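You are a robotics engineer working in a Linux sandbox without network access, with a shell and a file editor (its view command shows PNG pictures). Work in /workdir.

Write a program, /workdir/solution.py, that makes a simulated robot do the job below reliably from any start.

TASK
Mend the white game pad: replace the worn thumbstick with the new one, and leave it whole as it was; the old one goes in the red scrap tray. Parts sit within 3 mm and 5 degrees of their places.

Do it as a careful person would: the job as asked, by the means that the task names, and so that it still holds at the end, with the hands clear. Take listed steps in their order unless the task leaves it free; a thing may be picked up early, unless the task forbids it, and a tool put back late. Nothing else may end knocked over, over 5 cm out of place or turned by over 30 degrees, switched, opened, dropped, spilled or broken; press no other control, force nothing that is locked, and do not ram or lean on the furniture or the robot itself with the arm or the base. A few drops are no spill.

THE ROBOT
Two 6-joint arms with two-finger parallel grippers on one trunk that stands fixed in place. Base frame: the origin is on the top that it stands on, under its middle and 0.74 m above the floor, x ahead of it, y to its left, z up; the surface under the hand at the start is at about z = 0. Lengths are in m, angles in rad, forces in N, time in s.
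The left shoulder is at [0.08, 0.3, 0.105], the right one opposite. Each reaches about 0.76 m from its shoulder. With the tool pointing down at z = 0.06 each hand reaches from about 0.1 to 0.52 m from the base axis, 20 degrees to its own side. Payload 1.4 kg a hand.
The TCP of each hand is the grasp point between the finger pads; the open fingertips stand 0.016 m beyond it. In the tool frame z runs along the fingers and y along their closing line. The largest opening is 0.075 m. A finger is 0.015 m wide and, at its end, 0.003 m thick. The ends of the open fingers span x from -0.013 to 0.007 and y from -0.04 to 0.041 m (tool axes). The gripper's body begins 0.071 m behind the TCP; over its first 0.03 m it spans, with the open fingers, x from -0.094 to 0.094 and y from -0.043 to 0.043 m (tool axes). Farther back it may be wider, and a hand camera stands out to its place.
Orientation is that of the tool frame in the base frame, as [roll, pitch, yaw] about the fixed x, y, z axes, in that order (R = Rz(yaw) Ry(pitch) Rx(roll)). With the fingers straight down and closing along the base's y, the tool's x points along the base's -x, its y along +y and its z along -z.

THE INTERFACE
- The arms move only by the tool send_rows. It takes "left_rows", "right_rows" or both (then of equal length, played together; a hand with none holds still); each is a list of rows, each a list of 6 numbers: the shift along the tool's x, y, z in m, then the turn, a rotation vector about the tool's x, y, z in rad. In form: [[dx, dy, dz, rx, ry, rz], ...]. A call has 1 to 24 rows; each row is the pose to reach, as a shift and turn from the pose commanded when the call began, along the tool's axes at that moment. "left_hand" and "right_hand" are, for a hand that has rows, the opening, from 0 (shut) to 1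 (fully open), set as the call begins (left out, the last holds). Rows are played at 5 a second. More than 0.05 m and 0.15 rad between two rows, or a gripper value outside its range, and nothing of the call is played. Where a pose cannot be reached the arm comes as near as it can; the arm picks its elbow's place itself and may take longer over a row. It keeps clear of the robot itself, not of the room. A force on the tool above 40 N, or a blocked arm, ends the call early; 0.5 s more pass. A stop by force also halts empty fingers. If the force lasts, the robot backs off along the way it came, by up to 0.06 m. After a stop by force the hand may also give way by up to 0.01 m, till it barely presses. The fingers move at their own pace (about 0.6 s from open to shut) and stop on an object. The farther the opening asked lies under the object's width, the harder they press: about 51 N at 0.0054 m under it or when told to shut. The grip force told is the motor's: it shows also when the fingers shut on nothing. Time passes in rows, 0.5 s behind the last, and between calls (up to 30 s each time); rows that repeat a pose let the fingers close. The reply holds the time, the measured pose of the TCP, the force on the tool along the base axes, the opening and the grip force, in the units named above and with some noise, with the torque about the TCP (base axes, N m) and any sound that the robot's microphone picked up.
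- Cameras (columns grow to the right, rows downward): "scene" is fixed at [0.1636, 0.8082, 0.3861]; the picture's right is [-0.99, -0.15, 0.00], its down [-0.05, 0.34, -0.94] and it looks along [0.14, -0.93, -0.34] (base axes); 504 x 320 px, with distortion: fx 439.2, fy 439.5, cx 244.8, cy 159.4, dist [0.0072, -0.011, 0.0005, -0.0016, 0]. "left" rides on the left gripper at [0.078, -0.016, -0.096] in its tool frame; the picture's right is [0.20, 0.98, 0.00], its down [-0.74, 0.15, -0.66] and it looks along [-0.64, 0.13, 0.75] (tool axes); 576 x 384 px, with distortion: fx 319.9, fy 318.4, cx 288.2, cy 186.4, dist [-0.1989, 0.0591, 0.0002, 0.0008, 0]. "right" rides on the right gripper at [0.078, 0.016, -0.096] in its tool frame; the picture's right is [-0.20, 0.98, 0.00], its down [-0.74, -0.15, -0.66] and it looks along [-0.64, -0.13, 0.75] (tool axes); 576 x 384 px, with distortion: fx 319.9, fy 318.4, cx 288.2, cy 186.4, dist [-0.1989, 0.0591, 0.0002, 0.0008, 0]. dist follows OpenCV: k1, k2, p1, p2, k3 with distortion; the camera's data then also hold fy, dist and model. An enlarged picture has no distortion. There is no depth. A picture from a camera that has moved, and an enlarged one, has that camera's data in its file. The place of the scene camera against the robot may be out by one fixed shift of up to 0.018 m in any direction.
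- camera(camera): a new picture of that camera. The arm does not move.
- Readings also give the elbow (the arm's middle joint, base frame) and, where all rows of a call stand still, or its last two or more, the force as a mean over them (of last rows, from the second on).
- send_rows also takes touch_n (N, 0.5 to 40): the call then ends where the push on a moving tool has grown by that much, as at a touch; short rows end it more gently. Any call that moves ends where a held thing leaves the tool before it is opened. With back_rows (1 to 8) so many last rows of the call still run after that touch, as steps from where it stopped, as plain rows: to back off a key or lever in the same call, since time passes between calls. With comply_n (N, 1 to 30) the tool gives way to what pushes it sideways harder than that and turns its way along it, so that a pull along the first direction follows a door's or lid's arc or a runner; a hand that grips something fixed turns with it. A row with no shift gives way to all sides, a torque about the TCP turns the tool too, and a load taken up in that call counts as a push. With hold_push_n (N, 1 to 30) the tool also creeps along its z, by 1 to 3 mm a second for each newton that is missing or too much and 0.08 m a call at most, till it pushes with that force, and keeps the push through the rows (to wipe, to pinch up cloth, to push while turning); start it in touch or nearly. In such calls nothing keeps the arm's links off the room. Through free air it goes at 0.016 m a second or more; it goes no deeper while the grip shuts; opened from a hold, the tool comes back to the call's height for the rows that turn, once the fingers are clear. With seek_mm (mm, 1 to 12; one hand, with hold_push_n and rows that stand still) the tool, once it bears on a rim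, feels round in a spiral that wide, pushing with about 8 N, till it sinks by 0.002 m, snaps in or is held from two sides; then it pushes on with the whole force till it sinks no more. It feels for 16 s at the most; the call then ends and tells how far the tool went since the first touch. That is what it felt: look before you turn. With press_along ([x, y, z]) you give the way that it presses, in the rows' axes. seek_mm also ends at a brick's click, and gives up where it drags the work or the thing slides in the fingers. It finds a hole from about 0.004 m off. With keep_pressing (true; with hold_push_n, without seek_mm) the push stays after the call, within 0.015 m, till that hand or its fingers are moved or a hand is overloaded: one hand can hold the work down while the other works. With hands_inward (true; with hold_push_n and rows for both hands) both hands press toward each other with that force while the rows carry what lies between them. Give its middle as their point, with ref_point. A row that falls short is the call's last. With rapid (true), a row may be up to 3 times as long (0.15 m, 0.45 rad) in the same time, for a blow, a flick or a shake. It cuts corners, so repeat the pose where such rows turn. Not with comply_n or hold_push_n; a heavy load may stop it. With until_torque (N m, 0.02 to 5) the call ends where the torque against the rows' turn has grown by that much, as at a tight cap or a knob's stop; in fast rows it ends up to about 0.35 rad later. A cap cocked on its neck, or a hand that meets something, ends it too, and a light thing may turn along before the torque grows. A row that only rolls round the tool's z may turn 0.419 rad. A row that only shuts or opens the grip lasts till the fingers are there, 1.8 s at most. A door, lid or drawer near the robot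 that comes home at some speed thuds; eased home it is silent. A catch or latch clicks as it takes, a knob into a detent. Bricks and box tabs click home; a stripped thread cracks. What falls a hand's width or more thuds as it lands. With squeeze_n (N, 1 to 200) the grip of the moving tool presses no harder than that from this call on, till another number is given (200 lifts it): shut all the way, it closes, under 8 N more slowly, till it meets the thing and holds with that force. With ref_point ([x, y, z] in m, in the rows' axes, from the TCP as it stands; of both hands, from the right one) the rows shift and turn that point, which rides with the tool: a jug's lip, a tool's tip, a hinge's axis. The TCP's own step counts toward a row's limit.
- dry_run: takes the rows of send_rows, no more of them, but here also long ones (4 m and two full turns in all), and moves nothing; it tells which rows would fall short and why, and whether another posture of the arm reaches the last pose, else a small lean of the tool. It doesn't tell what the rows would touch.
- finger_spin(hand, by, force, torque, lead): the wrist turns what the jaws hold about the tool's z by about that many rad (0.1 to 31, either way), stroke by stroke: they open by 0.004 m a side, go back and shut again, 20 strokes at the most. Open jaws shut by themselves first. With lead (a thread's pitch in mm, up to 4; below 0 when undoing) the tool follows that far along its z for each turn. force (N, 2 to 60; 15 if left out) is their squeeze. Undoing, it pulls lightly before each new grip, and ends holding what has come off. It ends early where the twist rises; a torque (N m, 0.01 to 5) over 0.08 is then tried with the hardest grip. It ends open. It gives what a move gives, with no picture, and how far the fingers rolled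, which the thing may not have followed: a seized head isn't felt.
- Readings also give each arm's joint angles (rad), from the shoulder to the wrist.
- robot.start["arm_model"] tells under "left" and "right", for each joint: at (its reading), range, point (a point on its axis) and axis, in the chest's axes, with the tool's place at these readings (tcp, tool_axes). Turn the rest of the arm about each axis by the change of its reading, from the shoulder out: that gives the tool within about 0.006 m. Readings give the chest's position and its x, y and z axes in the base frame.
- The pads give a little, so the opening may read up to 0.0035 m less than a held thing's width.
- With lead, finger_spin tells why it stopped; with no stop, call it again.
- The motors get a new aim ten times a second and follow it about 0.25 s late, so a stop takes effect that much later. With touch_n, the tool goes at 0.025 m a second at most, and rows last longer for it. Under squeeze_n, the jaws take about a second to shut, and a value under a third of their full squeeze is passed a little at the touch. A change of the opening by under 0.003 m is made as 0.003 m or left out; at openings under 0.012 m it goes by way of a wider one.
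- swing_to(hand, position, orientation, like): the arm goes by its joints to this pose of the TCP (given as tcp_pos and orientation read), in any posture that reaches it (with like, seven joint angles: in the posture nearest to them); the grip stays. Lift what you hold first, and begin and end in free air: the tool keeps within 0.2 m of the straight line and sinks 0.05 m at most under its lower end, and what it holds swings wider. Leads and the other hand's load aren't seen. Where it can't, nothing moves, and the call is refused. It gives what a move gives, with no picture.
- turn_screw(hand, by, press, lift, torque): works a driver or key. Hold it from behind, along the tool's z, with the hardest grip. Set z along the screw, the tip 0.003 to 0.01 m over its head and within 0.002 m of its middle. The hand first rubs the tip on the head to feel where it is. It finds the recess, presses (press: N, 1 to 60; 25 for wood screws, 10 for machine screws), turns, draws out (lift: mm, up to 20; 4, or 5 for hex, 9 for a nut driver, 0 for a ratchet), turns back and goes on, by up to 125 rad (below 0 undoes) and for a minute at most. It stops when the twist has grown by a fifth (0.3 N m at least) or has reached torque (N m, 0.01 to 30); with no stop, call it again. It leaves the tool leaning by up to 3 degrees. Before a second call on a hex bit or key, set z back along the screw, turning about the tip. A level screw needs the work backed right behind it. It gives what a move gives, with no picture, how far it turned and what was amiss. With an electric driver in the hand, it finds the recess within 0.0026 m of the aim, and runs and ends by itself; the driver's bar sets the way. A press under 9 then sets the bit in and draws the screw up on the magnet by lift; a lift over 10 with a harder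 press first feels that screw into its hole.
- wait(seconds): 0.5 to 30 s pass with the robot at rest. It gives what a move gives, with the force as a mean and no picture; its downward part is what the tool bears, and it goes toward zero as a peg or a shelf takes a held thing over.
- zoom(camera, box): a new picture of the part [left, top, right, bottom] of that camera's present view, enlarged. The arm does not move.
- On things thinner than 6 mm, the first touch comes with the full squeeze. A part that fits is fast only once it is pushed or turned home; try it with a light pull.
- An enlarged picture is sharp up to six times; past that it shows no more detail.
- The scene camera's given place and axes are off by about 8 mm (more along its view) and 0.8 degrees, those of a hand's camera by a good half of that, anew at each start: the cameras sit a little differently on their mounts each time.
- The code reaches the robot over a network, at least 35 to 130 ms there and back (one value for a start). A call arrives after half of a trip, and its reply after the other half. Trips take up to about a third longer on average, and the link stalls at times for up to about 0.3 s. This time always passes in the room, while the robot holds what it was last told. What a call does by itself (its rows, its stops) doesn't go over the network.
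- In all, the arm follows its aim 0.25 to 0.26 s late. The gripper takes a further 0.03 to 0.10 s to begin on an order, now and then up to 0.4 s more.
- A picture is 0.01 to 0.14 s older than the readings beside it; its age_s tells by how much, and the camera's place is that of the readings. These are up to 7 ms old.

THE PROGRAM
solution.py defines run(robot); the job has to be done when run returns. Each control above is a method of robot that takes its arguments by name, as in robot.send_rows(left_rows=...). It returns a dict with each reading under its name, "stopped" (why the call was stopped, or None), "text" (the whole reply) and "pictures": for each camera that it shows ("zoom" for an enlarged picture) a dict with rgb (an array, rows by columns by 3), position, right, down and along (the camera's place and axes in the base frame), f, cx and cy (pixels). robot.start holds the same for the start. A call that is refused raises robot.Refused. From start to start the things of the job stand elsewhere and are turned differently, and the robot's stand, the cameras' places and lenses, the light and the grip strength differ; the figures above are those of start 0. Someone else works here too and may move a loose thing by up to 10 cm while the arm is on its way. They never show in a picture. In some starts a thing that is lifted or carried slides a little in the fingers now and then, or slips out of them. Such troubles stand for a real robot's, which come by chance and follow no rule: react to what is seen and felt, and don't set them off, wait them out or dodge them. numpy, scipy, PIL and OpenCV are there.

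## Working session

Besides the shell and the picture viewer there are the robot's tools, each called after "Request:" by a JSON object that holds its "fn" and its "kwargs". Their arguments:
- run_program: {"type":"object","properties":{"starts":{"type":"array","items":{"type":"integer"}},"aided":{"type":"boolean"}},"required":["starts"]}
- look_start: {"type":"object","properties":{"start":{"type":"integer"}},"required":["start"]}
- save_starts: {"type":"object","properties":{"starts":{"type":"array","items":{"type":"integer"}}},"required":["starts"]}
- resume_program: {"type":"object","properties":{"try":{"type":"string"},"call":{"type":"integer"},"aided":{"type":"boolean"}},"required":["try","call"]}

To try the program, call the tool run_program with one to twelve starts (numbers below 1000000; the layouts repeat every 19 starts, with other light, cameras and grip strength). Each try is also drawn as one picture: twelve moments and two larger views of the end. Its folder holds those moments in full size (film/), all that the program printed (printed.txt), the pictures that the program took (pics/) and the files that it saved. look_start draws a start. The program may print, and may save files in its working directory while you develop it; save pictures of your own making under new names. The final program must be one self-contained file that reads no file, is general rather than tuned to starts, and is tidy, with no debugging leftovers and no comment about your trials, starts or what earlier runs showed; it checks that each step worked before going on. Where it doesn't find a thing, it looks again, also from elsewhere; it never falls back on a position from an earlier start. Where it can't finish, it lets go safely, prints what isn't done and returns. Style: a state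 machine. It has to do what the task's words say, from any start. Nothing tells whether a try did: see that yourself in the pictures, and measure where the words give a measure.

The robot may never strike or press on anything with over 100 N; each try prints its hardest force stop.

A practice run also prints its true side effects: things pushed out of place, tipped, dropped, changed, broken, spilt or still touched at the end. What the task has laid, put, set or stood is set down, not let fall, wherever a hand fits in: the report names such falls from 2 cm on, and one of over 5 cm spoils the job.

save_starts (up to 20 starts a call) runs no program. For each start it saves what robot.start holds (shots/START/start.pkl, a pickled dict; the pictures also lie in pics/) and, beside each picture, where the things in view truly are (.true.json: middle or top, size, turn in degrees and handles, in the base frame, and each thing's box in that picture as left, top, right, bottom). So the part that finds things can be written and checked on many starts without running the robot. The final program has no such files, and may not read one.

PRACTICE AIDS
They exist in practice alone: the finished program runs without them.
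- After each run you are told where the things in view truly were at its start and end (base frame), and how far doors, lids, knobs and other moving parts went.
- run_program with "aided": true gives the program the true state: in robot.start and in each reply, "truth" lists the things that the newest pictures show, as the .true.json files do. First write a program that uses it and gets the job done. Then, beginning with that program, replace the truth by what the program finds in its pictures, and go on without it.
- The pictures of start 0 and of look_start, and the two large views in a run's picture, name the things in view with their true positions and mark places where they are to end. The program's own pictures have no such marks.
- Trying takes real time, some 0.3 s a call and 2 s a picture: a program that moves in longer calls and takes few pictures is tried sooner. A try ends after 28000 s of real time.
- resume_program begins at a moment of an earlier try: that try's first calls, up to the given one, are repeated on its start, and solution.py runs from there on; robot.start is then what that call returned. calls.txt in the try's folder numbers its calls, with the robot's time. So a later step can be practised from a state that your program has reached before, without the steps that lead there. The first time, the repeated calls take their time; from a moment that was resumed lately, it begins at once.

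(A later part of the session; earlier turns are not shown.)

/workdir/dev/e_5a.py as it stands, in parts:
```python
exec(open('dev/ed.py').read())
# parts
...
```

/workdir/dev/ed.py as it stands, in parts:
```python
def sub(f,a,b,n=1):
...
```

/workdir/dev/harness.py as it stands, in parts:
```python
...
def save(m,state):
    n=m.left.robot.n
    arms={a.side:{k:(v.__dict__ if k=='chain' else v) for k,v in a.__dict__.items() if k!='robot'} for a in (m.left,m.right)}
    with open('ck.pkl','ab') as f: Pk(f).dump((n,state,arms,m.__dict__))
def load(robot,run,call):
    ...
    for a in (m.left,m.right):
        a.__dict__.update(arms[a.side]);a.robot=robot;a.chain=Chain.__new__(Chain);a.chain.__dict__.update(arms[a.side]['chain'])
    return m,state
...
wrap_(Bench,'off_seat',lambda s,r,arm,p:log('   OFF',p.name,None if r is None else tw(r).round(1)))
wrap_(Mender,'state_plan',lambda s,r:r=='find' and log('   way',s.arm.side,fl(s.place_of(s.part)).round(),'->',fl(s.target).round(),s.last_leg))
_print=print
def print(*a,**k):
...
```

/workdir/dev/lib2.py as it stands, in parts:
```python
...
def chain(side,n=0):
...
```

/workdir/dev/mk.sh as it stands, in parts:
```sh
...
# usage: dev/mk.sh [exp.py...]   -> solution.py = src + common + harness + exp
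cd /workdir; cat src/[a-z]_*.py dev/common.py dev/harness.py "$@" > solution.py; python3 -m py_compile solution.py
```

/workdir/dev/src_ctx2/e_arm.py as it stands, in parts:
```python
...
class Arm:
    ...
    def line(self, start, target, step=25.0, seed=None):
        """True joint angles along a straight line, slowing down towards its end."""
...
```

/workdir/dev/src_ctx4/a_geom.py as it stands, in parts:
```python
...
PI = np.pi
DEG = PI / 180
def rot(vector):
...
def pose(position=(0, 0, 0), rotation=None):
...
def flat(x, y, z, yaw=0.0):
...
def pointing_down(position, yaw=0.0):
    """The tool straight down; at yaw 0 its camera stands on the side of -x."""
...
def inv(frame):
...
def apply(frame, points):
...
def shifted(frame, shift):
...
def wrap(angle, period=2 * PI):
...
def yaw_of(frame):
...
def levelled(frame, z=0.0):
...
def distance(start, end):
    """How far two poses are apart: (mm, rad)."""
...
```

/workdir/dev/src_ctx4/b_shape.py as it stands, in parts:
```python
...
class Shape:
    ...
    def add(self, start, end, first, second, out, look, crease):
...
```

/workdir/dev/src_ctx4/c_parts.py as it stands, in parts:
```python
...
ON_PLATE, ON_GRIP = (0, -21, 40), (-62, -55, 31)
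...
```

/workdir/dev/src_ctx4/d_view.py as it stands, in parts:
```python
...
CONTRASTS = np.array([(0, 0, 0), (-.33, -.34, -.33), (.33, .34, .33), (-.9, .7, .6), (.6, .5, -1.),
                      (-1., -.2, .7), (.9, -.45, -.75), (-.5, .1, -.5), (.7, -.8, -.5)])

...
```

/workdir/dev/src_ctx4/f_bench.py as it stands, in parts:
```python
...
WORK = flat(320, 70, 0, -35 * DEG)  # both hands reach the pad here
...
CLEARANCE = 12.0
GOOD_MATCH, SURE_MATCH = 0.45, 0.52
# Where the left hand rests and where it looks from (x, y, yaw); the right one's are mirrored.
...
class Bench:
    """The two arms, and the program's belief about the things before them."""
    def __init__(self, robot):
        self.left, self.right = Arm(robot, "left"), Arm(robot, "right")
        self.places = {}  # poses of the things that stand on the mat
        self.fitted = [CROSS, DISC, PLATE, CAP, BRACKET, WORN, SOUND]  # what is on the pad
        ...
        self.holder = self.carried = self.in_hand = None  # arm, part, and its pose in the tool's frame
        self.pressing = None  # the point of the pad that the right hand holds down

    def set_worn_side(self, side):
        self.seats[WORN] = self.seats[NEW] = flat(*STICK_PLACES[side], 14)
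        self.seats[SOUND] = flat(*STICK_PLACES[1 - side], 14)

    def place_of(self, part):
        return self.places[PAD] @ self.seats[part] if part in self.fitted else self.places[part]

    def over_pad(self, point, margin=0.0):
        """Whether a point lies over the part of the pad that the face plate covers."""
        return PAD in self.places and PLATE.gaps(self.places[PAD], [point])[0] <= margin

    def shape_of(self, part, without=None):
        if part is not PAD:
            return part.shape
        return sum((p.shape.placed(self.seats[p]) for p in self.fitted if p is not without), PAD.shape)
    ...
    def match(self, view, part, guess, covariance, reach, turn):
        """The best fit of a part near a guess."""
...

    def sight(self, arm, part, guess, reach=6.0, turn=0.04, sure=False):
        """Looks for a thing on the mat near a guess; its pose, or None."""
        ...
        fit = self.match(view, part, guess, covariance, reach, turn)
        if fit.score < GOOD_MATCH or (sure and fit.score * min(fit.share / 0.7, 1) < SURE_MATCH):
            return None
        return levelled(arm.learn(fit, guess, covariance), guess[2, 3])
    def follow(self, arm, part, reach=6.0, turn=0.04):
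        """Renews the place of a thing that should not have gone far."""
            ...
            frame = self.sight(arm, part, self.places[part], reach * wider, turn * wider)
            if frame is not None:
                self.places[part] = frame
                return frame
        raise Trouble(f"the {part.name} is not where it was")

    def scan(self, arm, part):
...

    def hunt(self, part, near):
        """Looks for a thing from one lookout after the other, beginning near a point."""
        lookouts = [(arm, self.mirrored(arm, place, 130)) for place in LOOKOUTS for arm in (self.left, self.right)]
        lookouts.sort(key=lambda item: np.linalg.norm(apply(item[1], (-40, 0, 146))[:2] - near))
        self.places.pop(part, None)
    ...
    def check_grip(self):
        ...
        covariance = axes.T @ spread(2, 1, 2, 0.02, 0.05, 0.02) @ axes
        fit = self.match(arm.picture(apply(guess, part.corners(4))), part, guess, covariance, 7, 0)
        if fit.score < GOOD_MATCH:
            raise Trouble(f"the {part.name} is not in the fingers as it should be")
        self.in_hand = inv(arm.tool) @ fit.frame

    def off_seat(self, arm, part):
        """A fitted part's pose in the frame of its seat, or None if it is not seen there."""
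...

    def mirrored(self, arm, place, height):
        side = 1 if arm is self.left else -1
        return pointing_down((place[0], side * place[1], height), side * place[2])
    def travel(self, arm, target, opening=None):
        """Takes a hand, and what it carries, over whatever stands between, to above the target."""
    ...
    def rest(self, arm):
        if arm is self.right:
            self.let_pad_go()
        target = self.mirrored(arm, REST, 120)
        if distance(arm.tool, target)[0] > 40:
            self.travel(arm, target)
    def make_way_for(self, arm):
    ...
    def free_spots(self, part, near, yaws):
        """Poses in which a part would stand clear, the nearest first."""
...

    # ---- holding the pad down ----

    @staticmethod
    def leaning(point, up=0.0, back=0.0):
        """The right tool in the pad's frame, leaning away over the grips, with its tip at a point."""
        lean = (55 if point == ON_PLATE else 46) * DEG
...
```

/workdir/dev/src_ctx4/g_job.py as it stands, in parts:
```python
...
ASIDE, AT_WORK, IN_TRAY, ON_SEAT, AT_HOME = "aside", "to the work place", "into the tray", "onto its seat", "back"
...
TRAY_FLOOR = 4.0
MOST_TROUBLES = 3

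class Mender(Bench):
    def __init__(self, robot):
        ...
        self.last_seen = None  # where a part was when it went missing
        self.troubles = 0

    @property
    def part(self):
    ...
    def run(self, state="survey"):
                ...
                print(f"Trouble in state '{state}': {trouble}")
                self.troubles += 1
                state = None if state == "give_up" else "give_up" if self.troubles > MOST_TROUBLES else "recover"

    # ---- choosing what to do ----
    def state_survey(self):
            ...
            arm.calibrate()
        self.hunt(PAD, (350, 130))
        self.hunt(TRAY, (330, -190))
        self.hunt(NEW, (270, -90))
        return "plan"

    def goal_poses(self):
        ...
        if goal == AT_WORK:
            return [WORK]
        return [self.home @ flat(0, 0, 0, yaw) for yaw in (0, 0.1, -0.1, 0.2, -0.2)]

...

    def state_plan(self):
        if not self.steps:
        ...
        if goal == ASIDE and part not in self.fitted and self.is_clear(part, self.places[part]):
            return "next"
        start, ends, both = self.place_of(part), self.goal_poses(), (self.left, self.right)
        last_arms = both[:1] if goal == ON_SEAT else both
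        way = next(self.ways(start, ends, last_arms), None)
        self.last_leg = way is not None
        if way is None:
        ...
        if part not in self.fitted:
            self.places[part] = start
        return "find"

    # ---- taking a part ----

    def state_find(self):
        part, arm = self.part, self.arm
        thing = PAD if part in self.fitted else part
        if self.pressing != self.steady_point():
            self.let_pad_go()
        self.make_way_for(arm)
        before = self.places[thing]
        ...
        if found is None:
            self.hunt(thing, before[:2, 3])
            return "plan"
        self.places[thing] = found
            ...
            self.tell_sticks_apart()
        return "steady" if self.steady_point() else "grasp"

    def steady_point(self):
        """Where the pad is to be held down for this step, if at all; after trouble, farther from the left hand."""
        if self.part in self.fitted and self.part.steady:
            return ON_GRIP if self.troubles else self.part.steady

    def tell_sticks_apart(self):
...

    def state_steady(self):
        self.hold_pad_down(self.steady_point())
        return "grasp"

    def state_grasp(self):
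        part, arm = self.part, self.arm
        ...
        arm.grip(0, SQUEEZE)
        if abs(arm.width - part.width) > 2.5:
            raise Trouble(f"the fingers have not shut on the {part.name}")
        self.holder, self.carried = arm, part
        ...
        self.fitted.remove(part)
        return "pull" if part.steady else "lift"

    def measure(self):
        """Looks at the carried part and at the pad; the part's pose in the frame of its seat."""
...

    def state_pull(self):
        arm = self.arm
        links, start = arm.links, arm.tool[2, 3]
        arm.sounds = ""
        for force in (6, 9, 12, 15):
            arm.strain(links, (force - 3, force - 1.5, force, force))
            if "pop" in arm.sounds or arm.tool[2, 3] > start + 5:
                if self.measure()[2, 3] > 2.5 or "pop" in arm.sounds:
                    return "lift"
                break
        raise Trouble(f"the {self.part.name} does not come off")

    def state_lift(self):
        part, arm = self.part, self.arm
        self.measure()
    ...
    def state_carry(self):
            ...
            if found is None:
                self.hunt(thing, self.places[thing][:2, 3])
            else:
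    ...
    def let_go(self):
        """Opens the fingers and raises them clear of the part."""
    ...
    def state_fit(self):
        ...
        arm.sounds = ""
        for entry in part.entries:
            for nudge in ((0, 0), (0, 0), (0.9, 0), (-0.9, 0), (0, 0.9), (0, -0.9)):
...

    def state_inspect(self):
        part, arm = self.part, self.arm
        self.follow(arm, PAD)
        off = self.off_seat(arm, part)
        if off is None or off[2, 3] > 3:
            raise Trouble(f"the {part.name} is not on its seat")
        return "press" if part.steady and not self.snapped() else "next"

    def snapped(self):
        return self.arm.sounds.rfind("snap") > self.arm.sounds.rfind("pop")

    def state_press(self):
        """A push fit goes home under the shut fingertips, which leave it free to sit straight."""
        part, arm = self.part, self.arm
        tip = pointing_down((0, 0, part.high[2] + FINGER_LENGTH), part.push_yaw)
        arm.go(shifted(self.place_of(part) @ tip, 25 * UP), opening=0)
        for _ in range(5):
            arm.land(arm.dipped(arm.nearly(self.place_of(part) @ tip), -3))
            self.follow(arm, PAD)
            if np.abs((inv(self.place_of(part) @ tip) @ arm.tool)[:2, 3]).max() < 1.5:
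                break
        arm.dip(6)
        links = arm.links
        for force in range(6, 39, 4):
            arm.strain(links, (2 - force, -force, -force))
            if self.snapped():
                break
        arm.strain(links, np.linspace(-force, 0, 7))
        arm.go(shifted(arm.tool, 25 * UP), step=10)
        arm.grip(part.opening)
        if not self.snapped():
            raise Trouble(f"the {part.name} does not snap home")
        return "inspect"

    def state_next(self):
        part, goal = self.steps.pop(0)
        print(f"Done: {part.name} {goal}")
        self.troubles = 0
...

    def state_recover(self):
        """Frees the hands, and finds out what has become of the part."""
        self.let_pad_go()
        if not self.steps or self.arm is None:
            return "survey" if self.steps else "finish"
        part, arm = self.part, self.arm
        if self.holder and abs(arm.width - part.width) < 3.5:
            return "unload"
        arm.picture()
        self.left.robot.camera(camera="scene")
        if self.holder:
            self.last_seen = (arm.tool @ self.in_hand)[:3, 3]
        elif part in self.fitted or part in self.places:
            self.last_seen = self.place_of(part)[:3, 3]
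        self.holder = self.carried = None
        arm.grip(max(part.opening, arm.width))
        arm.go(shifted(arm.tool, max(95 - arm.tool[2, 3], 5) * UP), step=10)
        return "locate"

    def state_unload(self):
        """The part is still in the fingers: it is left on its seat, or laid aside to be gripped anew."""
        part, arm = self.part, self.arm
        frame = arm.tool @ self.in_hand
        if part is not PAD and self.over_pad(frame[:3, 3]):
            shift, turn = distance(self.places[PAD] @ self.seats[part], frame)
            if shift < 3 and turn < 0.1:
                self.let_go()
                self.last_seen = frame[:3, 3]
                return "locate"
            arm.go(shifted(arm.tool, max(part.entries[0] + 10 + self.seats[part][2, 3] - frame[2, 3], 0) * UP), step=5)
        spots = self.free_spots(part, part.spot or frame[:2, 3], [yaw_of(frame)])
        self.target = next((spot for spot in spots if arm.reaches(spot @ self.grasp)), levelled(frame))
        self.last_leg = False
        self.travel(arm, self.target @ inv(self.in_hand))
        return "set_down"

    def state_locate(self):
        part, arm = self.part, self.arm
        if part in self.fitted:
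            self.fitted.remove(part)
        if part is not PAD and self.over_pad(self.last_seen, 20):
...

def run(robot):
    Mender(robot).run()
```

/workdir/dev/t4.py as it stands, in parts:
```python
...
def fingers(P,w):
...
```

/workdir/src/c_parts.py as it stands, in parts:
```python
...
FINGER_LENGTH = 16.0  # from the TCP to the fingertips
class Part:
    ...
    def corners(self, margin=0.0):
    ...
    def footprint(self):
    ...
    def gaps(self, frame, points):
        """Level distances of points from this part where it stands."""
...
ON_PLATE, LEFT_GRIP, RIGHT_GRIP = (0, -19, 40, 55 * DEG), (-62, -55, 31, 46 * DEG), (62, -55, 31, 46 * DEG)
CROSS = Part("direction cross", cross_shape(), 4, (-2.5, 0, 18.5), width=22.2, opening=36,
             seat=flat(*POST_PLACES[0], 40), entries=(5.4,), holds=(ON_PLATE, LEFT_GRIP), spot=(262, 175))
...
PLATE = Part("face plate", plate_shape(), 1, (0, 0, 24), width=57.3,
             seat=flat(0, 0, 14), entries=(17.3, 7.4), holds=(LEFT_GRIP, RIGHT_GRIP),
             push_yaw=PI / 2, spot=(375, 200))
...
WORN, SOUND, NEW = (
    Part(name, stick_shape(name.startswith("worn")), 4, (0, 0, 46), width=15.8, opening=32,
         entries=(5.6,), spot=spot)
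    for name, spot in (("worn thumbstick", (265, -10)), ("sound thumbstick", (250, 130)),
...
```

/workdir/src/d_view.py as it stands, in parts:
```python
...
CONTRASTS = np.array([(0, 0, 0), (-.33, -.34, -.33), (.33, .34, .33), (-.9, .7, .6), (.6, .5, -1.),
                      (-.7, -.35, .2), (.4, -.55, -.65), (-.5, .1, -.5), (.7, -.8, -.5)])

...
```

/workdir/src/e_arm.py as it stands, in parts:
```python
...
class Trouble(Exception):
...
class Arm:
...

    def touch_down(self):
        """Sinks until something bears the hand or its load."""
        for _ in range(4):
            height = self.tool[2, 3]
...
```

```bash
cd /workdir && cat > dev/e_5b.py <<'EOF'
exec(open('dev/ed.py').read())
sub('d','''(-.7, -.35, .2), (.4, -.55, -.65),''','''(-1., -.2, .7), (.9, -.45, -.75),''')
sub('f','''GOOD_MATCH, SURE_MATCH = 0.45, 0.52''','''WEAK_MATCH, GOOD_MATCH, SURE_MATCH = 0.3, 0.45, 0.52''')
sub('f','''        self.left, self.right = Arm(robot, "left"), Arm(robot, "right")
''','''        self.left, self.right = Arm(robot, "left", self.listen), Arm(robot, "right", self.listen)
''')
sub('f','''        self.pressing = None  # the point of the pad that the right hand holds down

''','''        self.pressing = None  # the point of the pad that the right hand holds down
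        self.work = WORK
        self.fast = self.push_fits()  # how many push fits are home, by their sounds

    def listen(self, reply):
        heard = "".join(line for line in reply["text"].splitlines() if line.startswith("heard"))
        self.fast += heard.count("snap") - heard.count("pop")

    def push_fits(self):
        return sum(bool(part.holds) for part in self.fitted)

''')
sub('f','''    def sight(self, arm, part, guess, reach=6.0, turn=0.04, sure=False):''','''    def sight(self, arm, part, guess, reach=6.0, turn=0.04, sure=False):''')
sub('f','''        if fit.score < GOOD_MATCH or (sure and fit.score * min(fit.share / 0.7, 1) < SURE_MATCH):
            return None''','''        least = WEAK_MATCH if reach < 8 and distance(guess, fit.frame)[0] < 2 else GOOD_MATCH
        if fit.score < least or (sure and fit.score * min(fit.share / 0.7, 1) < SURE_MATCH):
            return None''')
sub('f','''    def hunt(self, part, near):
        """Looks for a thing from one lookout after the other, beginning near a point."""
''','''    def hunt(self, part, near):
        """Looks for a thing from one lookout after the other, beginning near where it was."""
''')
sub('f','''apply(item[1], (-40, 0, 146))[:2] - near))''','''apply(item[1], (-40, 0, 146))[:2] - near[:2, 3]))''')
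sub('f','''            if frame is not None:
                self.places[part] = frame
                return
        raise Trouble(f"the {part.name} is nowhere to be seen")''','''            if frame is not None:
                turn = yaw_of(frame) - yaw_of(near)
                self.places[part] = frame @ flat(0, 0, 0, wrap(turn, 2 * PI / part.folds) - turn)
                return
        raise Trouble(f"the {part.name} is nowhere to be seen")''')
sub('f','''        fit = self.match(arm.picture(apply(guess, part.corners(4))), part, guess, covariance, 7, 0)
        if fit.score < GOOD_MATCH:
            raise Trouble(f"the {part.name} is not in the fingers as it should be")
        self.in_hand = inv(arm.tool) @ fit.frame
''','''        for reach, wider in ((7, 1), (14, 9)):
            view = arm.picture(apply(guess, part.corners(0.6 * reach)))
            fit = self.match(view, part, guess, wider * covariance, reach, 0)
            if not self.grips(arm, part):
                raise Trouble(f"the {part.name} has slipped out of the fingers")
            if fit.score > GOOD_MATCH:
                self.in_hand = inv(arm.tool) @ fit.frame
                return
            if fit.score > 0.7 * WEAK_MATCH and distance(guess, fit.frame)[0] < 1.5:
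                return
        raise Trouble(f"the {part.name} is not in the fingers as it should be")

    @staticmethod
    def grips(arm, part):
        return abs(arm.width - part.width) < 2.5
''')
sub('f','''    def mirrored(self, arm, place, height):
        side = 1 if arm is self.left else -1''','''    @staticmethod
    def mirrored(arm, place, height):
        side = 1 if arm.side == "left" else -1''')
sub('f','''        if part is not PAD:
            others.append((PAD, WORK))''','''        if part is not PAD:
            others.append((PAD, self.work))''')
s=open('src/f_bench.py').read()
a=s.index('    # ---- holding the pad down ----')
s=s[:a]+'''    # ---- pressing with shut fingers ----

    def poise(self, arm, target, gap, tolerance):
        """Brings the tool to `gap` over a pose in the pad's frame, so that a dip will take it there."""
        for attempt in range(8):
            arm.land(arm.dipped(arm.nearly(self.places[PAD] @ target), -gap))
            aim = self.follow(arm, PAD) @ target
            above = arm.tool[2, 3] - aim[2, 3]
            miss = arm.chain.forward(arm.dipped(arm.links, above))[:2, 3] - aim[:2, 3]
            if np.linalg.norm(miss) < tolerance * (1 + 0.15 * attempt):
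                return above
        raise Trouble(f"the {arm.side} fingertips do not get into place")

    @staticmethod
    def leaning(hold, up=0.0, back=0.0):
        """The right tool in the pad's frame, leaning away over the grips, with its tip at a hold."""
        axes = rot(PI / 2 * UP) @ rot((0, -hold[3], 0)) @ pointing_down((0, 0, 0))[:3, :3] @ rot(-PI / 2 * UP)
        return pose(np.add(hold[:3], (0, -back, up)) - FINGER_LENGTH * axes[:, 2], axes)

    def hold_pad_down(self, hold):
        """Presses on the pad with the right hand's shut fingers."""
        arm = self.right
        self.make_way_for(arm)
        if not arm.aim_known:
            arm.resync()
        arm.go(*(self.places[PAD] @ self.leaning((0,) + hold[1:], *off) for off in ((70, 110), (45, 35))), opening=0)
        self.pressing = hold
        self.follow(arm, PAD, 20, 0.08)
        arm.go(*(self.places[PAD] @ self.leaning(hold, *off) for off in ((40, 30), (14, 5))))
        self.follow(arm, PAD, 8)
        arm.dip(self.poise(arm, self.leaning(hold), 5, 2.5) + 2)
        arm.strain(arm.links, (-2, -4.5, -7, -10, -10))
        if distance(self.places[PAD] @ self.leaning(hold), arm.tool)[0] > 10:
            raise Trouble("the right fingers have slid off the game pad")

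    def let_pad_go(self):
        if self.pressing is not None:
            arm, self.pressing = self.right, None
            arm.strain(arm.links, (-6, -3, 0))
            away = self.places[PAD][:3, :3] @ (0, -1, 0)
            arm.go(shifted(arm.tool, 25 * UP + 10 * away), shifted(arm.tool, 65 * UP + 110 * away))
'''
open('src/f_bench.py','w').write(s)

sub('g','MOST_TROUBLES = 3','MOST_TROUBLES = 4  # in one step\nALL_TROUBLES = 30')
sub('g','''        self.troubles = 0

    @property''','''        self.troubles = self.all_troubles = 0

    @property''')
sub('g','''                self.troubles += 1
                state = None if state == "give_up" else "give_up" if self.troubles > MOST_TROUBLES else "recover"
''','''                self.troubles, self.all_troubles = self.troubles + 1, self.all_troubles + 1
                state = "recover" if self.troubles <= MOST_TROUBLES and self.all_troubles <= ALL_TROUBLES else "give_up"
''')
sub('g','''        self.hunt(PAD, (350, 130))
        self.hunt(TRAY, (330, -190))
        self.hunt(NEW, (270, -90))
''','''        for thing, likely in ((PAD, (350, 130)), (TRAY, (330, -190)), (NEW, (270, -90))):
            if thing not in self.places:
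                self.hunt(thing, flat(*likely, 0))
        self.work = next((place for place in (shifted(WORK, (0, y, 0)) for y in (0, 20, 40, 60))
                          if TRAY.gaps(self.places[TRAY], apply(place, PAD.footprint())).min() > 10), WORK)
''')
sub('g','''            return [WORK]
''','''            return [self.work]
''')
sub('g','''            return "next"
        start, ends, both''','''            return "next"
        if part is not PAD and (part in self.fitted or goal == ON_SEAT) and self.pad_astray():
            self.steps.insert(0, (PAD, AT_WORK))
            return "plan"
        start, ends, both''')
sub('g','''    def state_plan(self):''','''    def pad_astray(self):
        shift, turn = distance(self.work, self.places[PAD])
        return shift > 45 or turn > 15 * DEG

    def state_plan(self):''')
sub('g','''            self.places[part] = start
        return "find"

    # ---- taking a part ----
''','''            self.places[part] = start
        return "steady" if part.holds and part in self.fitted and self.fast >= self.push_fits() else "find"

    # ---- taking a part ----

    def state_steady(self):
        hold = self.part.holds[self.troubles % 2]
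        if self.pressing != hold:
            self.hold_pad_down(hold)
        return "find"
''')
sub('g','''        if self.pressing != self.steady_point():
            self.let_pad_go()
''','''        if not (part.holds and part in self.fitted):
            self.let_pad_go()
''')
sub('g','''            self.hunt(thing, before[:2, 3])
            return "plan"''','''            self.let_pad_go()
            self.hunt(thing, before)
            return "plan"''')
sub('g','''        return "steady" if self.steady_point() else "grasp"

    def steady_point(self):
        """Where the pad is to be held down for this step, if at all; after trouble, farther from the left hand."""
        if self.part in self.fitted and self.part.steady:
            return ON_GRIP if self.troubles else self.part.steady
''','''        return "grasp" if distance(before, found)[0] < 30 else "plan"
''')
sub('g','''    def state_steady(self):
        self.hold_pad_down(self.steady_point())
        return "grasp"

''','')
sub('g','''        if abs(arm.width - part.width) > 2.5:
''','''        if not self.grips(arm, part):
''')
sub('g','''return "pull" if part.steady else "lift"''','''return "pull" if part.holds else "lift"''')
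s=open('src/g_job.py').read()
a=s.index('    def state_pull(self):');b=s.index('    def state_lift(self):')
s=s[:a]+'''    def state_pull(self):
        arm = self.arm
        links, start = arm.links, arm.tool[2, 3]
        for force in (6, 9, 12, 15):
            if self.fast <= self.push_fits() or arm.tool[2, 3] > start + 5:
                break
            arm.strain(links, (force - 3, force - 1.5, force, force))
        if self.fast <= self.push_fits() or self.measure()[2, 3] > 2.5:
            self.fast = self.push_fits()
            return "lift"
        arm.strain(links, (3, 0, -2, 0))
        raise Trouble(f"the {self.part.name} does not come off")

'''+s[b:]
a=s.index('    def state_inspect(self):');b=s.index('    def state_next(self):')
s=s[:a]+'''    def state_inspect(self):
        part, arm = self.part, self.arm
        self.follow(arm, PAD)
        off = self.off_seat(arm, part)
        if off is None or off[2, 3] > 3:
            raise Trouble(f"the {part.name} is not on its seat")
        return "press" if self.fast < self.push_fits() else "next"

    def state_press(self):
        """Presses the part just fitted, and then any other that may have come loose, until all have snapped."""
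        others = [part for part in (PLATE, CROSS) if part in self.fitted and part is not self.part]
        for part in [self.part] * 2 + others + [self.part]:
            self.press_home(part)
            if self.fast >= self.push_fits():
                self.fast = self.push_fits()
                return "inspect"
        if self.troubles:
            print(f"No snap was heard from the {self.part.name}.")
            self.fast = self.push_fits()
        raise Trouble(f"the {self.part.name} does not snap home")

    def press_home(self, part):
        """A push fit goes home under the shut fingertips, which leave it free to sit straight."""
        arm, before = self.arm, self.fast
        tip = self.seats[part] @ pointing_down((0, 0, part.high[2] + FINGER_LENGTH), part.push_yaw)
        arm.go(shifted(self.places[PAD] @ tip, 25 * UP), opening=0)
        arm.dip(self.poise(arm, tip, 3, 1.6) + 3)
        links = arm.links
        for force in range(6, 39, 4):
            arm.strain(links, (2 - force, -force, -force))
            if self.fast > before:
                break
        arm.strain(links, np.linspace(-force, 0, 7))
        arm.go(shifted(arm.tool, 25 * UP), step=10)
        arm.grip(part.opening)

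'''+s[b:]
open('src/g_job.py','w').write(s)
sub('g','''        arm.sounds = ""
        for entry''','''        for entry''')
sub('g','''                self.hunt(thing, self.places[thing][:2, 3])''','''                self.hunt(thing, self.places[thing])''')
s=open('src/g_job.py').read()
a=s.index('    def state_recover(self):');b=s.index('def run(robot):')
s=s[:a]+'''    def state_recover(self):
        """Frees the hands, and finds out what has become of the part."""
        self.let_pad_go()
        if not self.steps or self.arm is None:
            return "survey" if self.steps else "finish"
        part, arm = self.part, self.arm
        if self.holder and self.grips(arm, part):
            return "unload"
        if self.holder:
            self.last_seen = arm.tool @ self.in_hand
        elif part in self.fitted or part in self.places:
            self.last_seen = self.place_of(part)
        self.holder = self.carried = None
        arm.grip(max(part.opening, arm.width))
        arm.go(shifted(arm.tool, max(95 - arm.tool[2, 3], 5) * UP), step=10)
        return "locate"

    def state_unload(self):
        """The part is still in the fingers: it is left on its seat, or laid aside to be gripped anew."""
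        part, arm = self.part, self.arm
        frame = arm.tool @ self.in_hand
        if part is not PAD and self.over_pad(frame[:3, 3]):
            shift, turn = distance(self.places[PAD] @ self.seats[part], frame)
            if shift < 3 and turn < 0.1:
                self.let_go()
                self.last_seen = frame
                return "locate"
            arm.go(shifted(arm.tool, max(part.entries[0] + 10 + self.seats[part][2, 3] - frame[2, 3], 0) * UP), step=5)
        spots = self.free_spots(part, part.spot or frame[:2, 3], [yaw_of(frame)])
        self.target = next((spot for spot in spots if arm.reaches(spot @ self.grasp)), levelled(frame))
        self.last_leg = False
        self.travel(arm, self.target @ inv(self.in_hand))
        return "set_down"

    def state_locate(self):
        """Looks for the pad, and then for the part: first on its seat, then all around."""
        part, arm = self.part, self.arm
        if part is not PAD and self.over_pad(self.last_seen[:3, 3], 20):
            if part not in self.fitted:
                self.fitted.append(part)
            self.make_way_for(arm)
            self.travel(arm, self.place_of(part) @ part.grasp)
            pad = self.sight(arm, PAD, self.places[PAD], 30, 0.12)
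            if pad is not None:
                self.places[PAD] = pad
                off = self.off_seat(arm, part)
                if off is not None and off[2, 3] < 3:
                    return "inspect" if self.goal == ON_SEAT else "plan"
            self.fitted.remove(part)
            if pad is None:
                self.follow(arm, PAD, 15, 0.1)
        self.hunt(part, self.last_seen)
        return "plan"

    def state_finish(self):
        self.rest(self.right)
        self.rest(self.left)
        print("The game pad is mended.")

    def state_give_up(self):
        """Sets down what is held, takes the hands away, and tells what is left to do."""
        for action in (self.let_pad_go, self.put_down, lambda: self.rest(self.right), lambda: self.rest(self.left)):
            try:
                action()
            except Trouble as trouble:
                print(f"While giving up: {trouble}")
        for part, goal in self.steps:
            print(f"Not done: {part.name} {goal}")

    def put_down(self):
        if self.holder:
            try:
                self.holder.touch_down(16)
            finally:
                self.let_go()


'''+s[b:]
open('src/g_job.py','w').write(s)
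sub('e','''    def touch_down(self):
        """Sinks until something bears the hand or its load."""
        for _ in range(4):''','''    def touch_down(self, dips=4):
        """Sinks until something bears the hand or its load."""
        for _ in range(dips):''')
sub('dev/harness.py',"if k!='robot'}","if k not in('robot','listener')}")
sub('dev/harness.py',"a.robot=robot;","a.robot=robot;a.listener=m.listen;")
sub('dev/harness.py',"r=='find' and","r in('find','steady') and")
EOF
python3 dev/e_5b.py && dev/mk.sh && grep -n "steady\|sounds\|snapped" src/*.py; python3 - <<'EOF'
exec(open('/workdir/dev/lib2.py').read())
c=chain('right')
for h in (ON_PLATE,LEFT_GRIP,RIGHT_GRIP):
  for dy in (0,60):
    for hh,off in (((0,)+h[1:],(70,110)),((0,)+h[1:],(45,35)),(h,(0,0)),(h,(65,110))):
        T=shifted(WORK,(0,dy,0))@Bench.leaning(hh,*off);j=c.solve(T,c.seed(T));print(h[:2],dy,off,None if j is None else round(c.margin(j),2),end=' | ')
    print()
EOF
```

```text
src/f_bench.py:26:        self.fast = self.push_fits()  # how many push fits are home, by their sounds
src/g_job.py:115:        return "steady" if part.holds and part in self.fitted and self.fast >= self.push_fits() else "find"
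src/g_job.py:119:    def state_steady(self):
src/g_job.py:303:        """Presses the part just fitted, and then any other that may have come loose, until all have snapped."""
(0, -19) 0 (70, 110) 0.41 | (0, -19) 0 (45, 35) 0.54 | (0, -19) 0 (0, 0) 0.57 | (0, -19) 0 (65, 110) 0.4 | 
(0, -19) 60 (70, 110) 0.57 | (0, -19) 60 (45, 35) 0.64 | (0, -19) 60 (0, 0) 0.62 | (0, -19) 60 (65, 110) 0.55 | 
(-62, -55) 0 (70, 110) 0.48 | (-62, -55) 0 (45, 35) 0.57 | (-62, -55) 0 (0, 0) 0.65 | (-62, -55) 0 (65, 110) 0.54 | 
(-62, -55) 60 (70, 110) 0.61 | (-62, -55) 60 (45, 35) 0.68 | (-62, -55) 60 (0, 0) 0.79 | (-62, -55) 60 (65, 110) 0.7 | 
(62, -55) 0 (70, 110) 0.48 | (62, -55) 0 (45, 35) 0.57 | (62, -55) 0 (0, 0) 0.44 | (62, -55) 0 (65, 110) 0.41 | 
(62, -55) 60 (70, 110) 0.61 | (62, -55) 60 (45, 35) 0.68 | (62, -55) 60 (0, 0) 0.52 | (62, -55) 60 (65, 110) 0.54 | 
```

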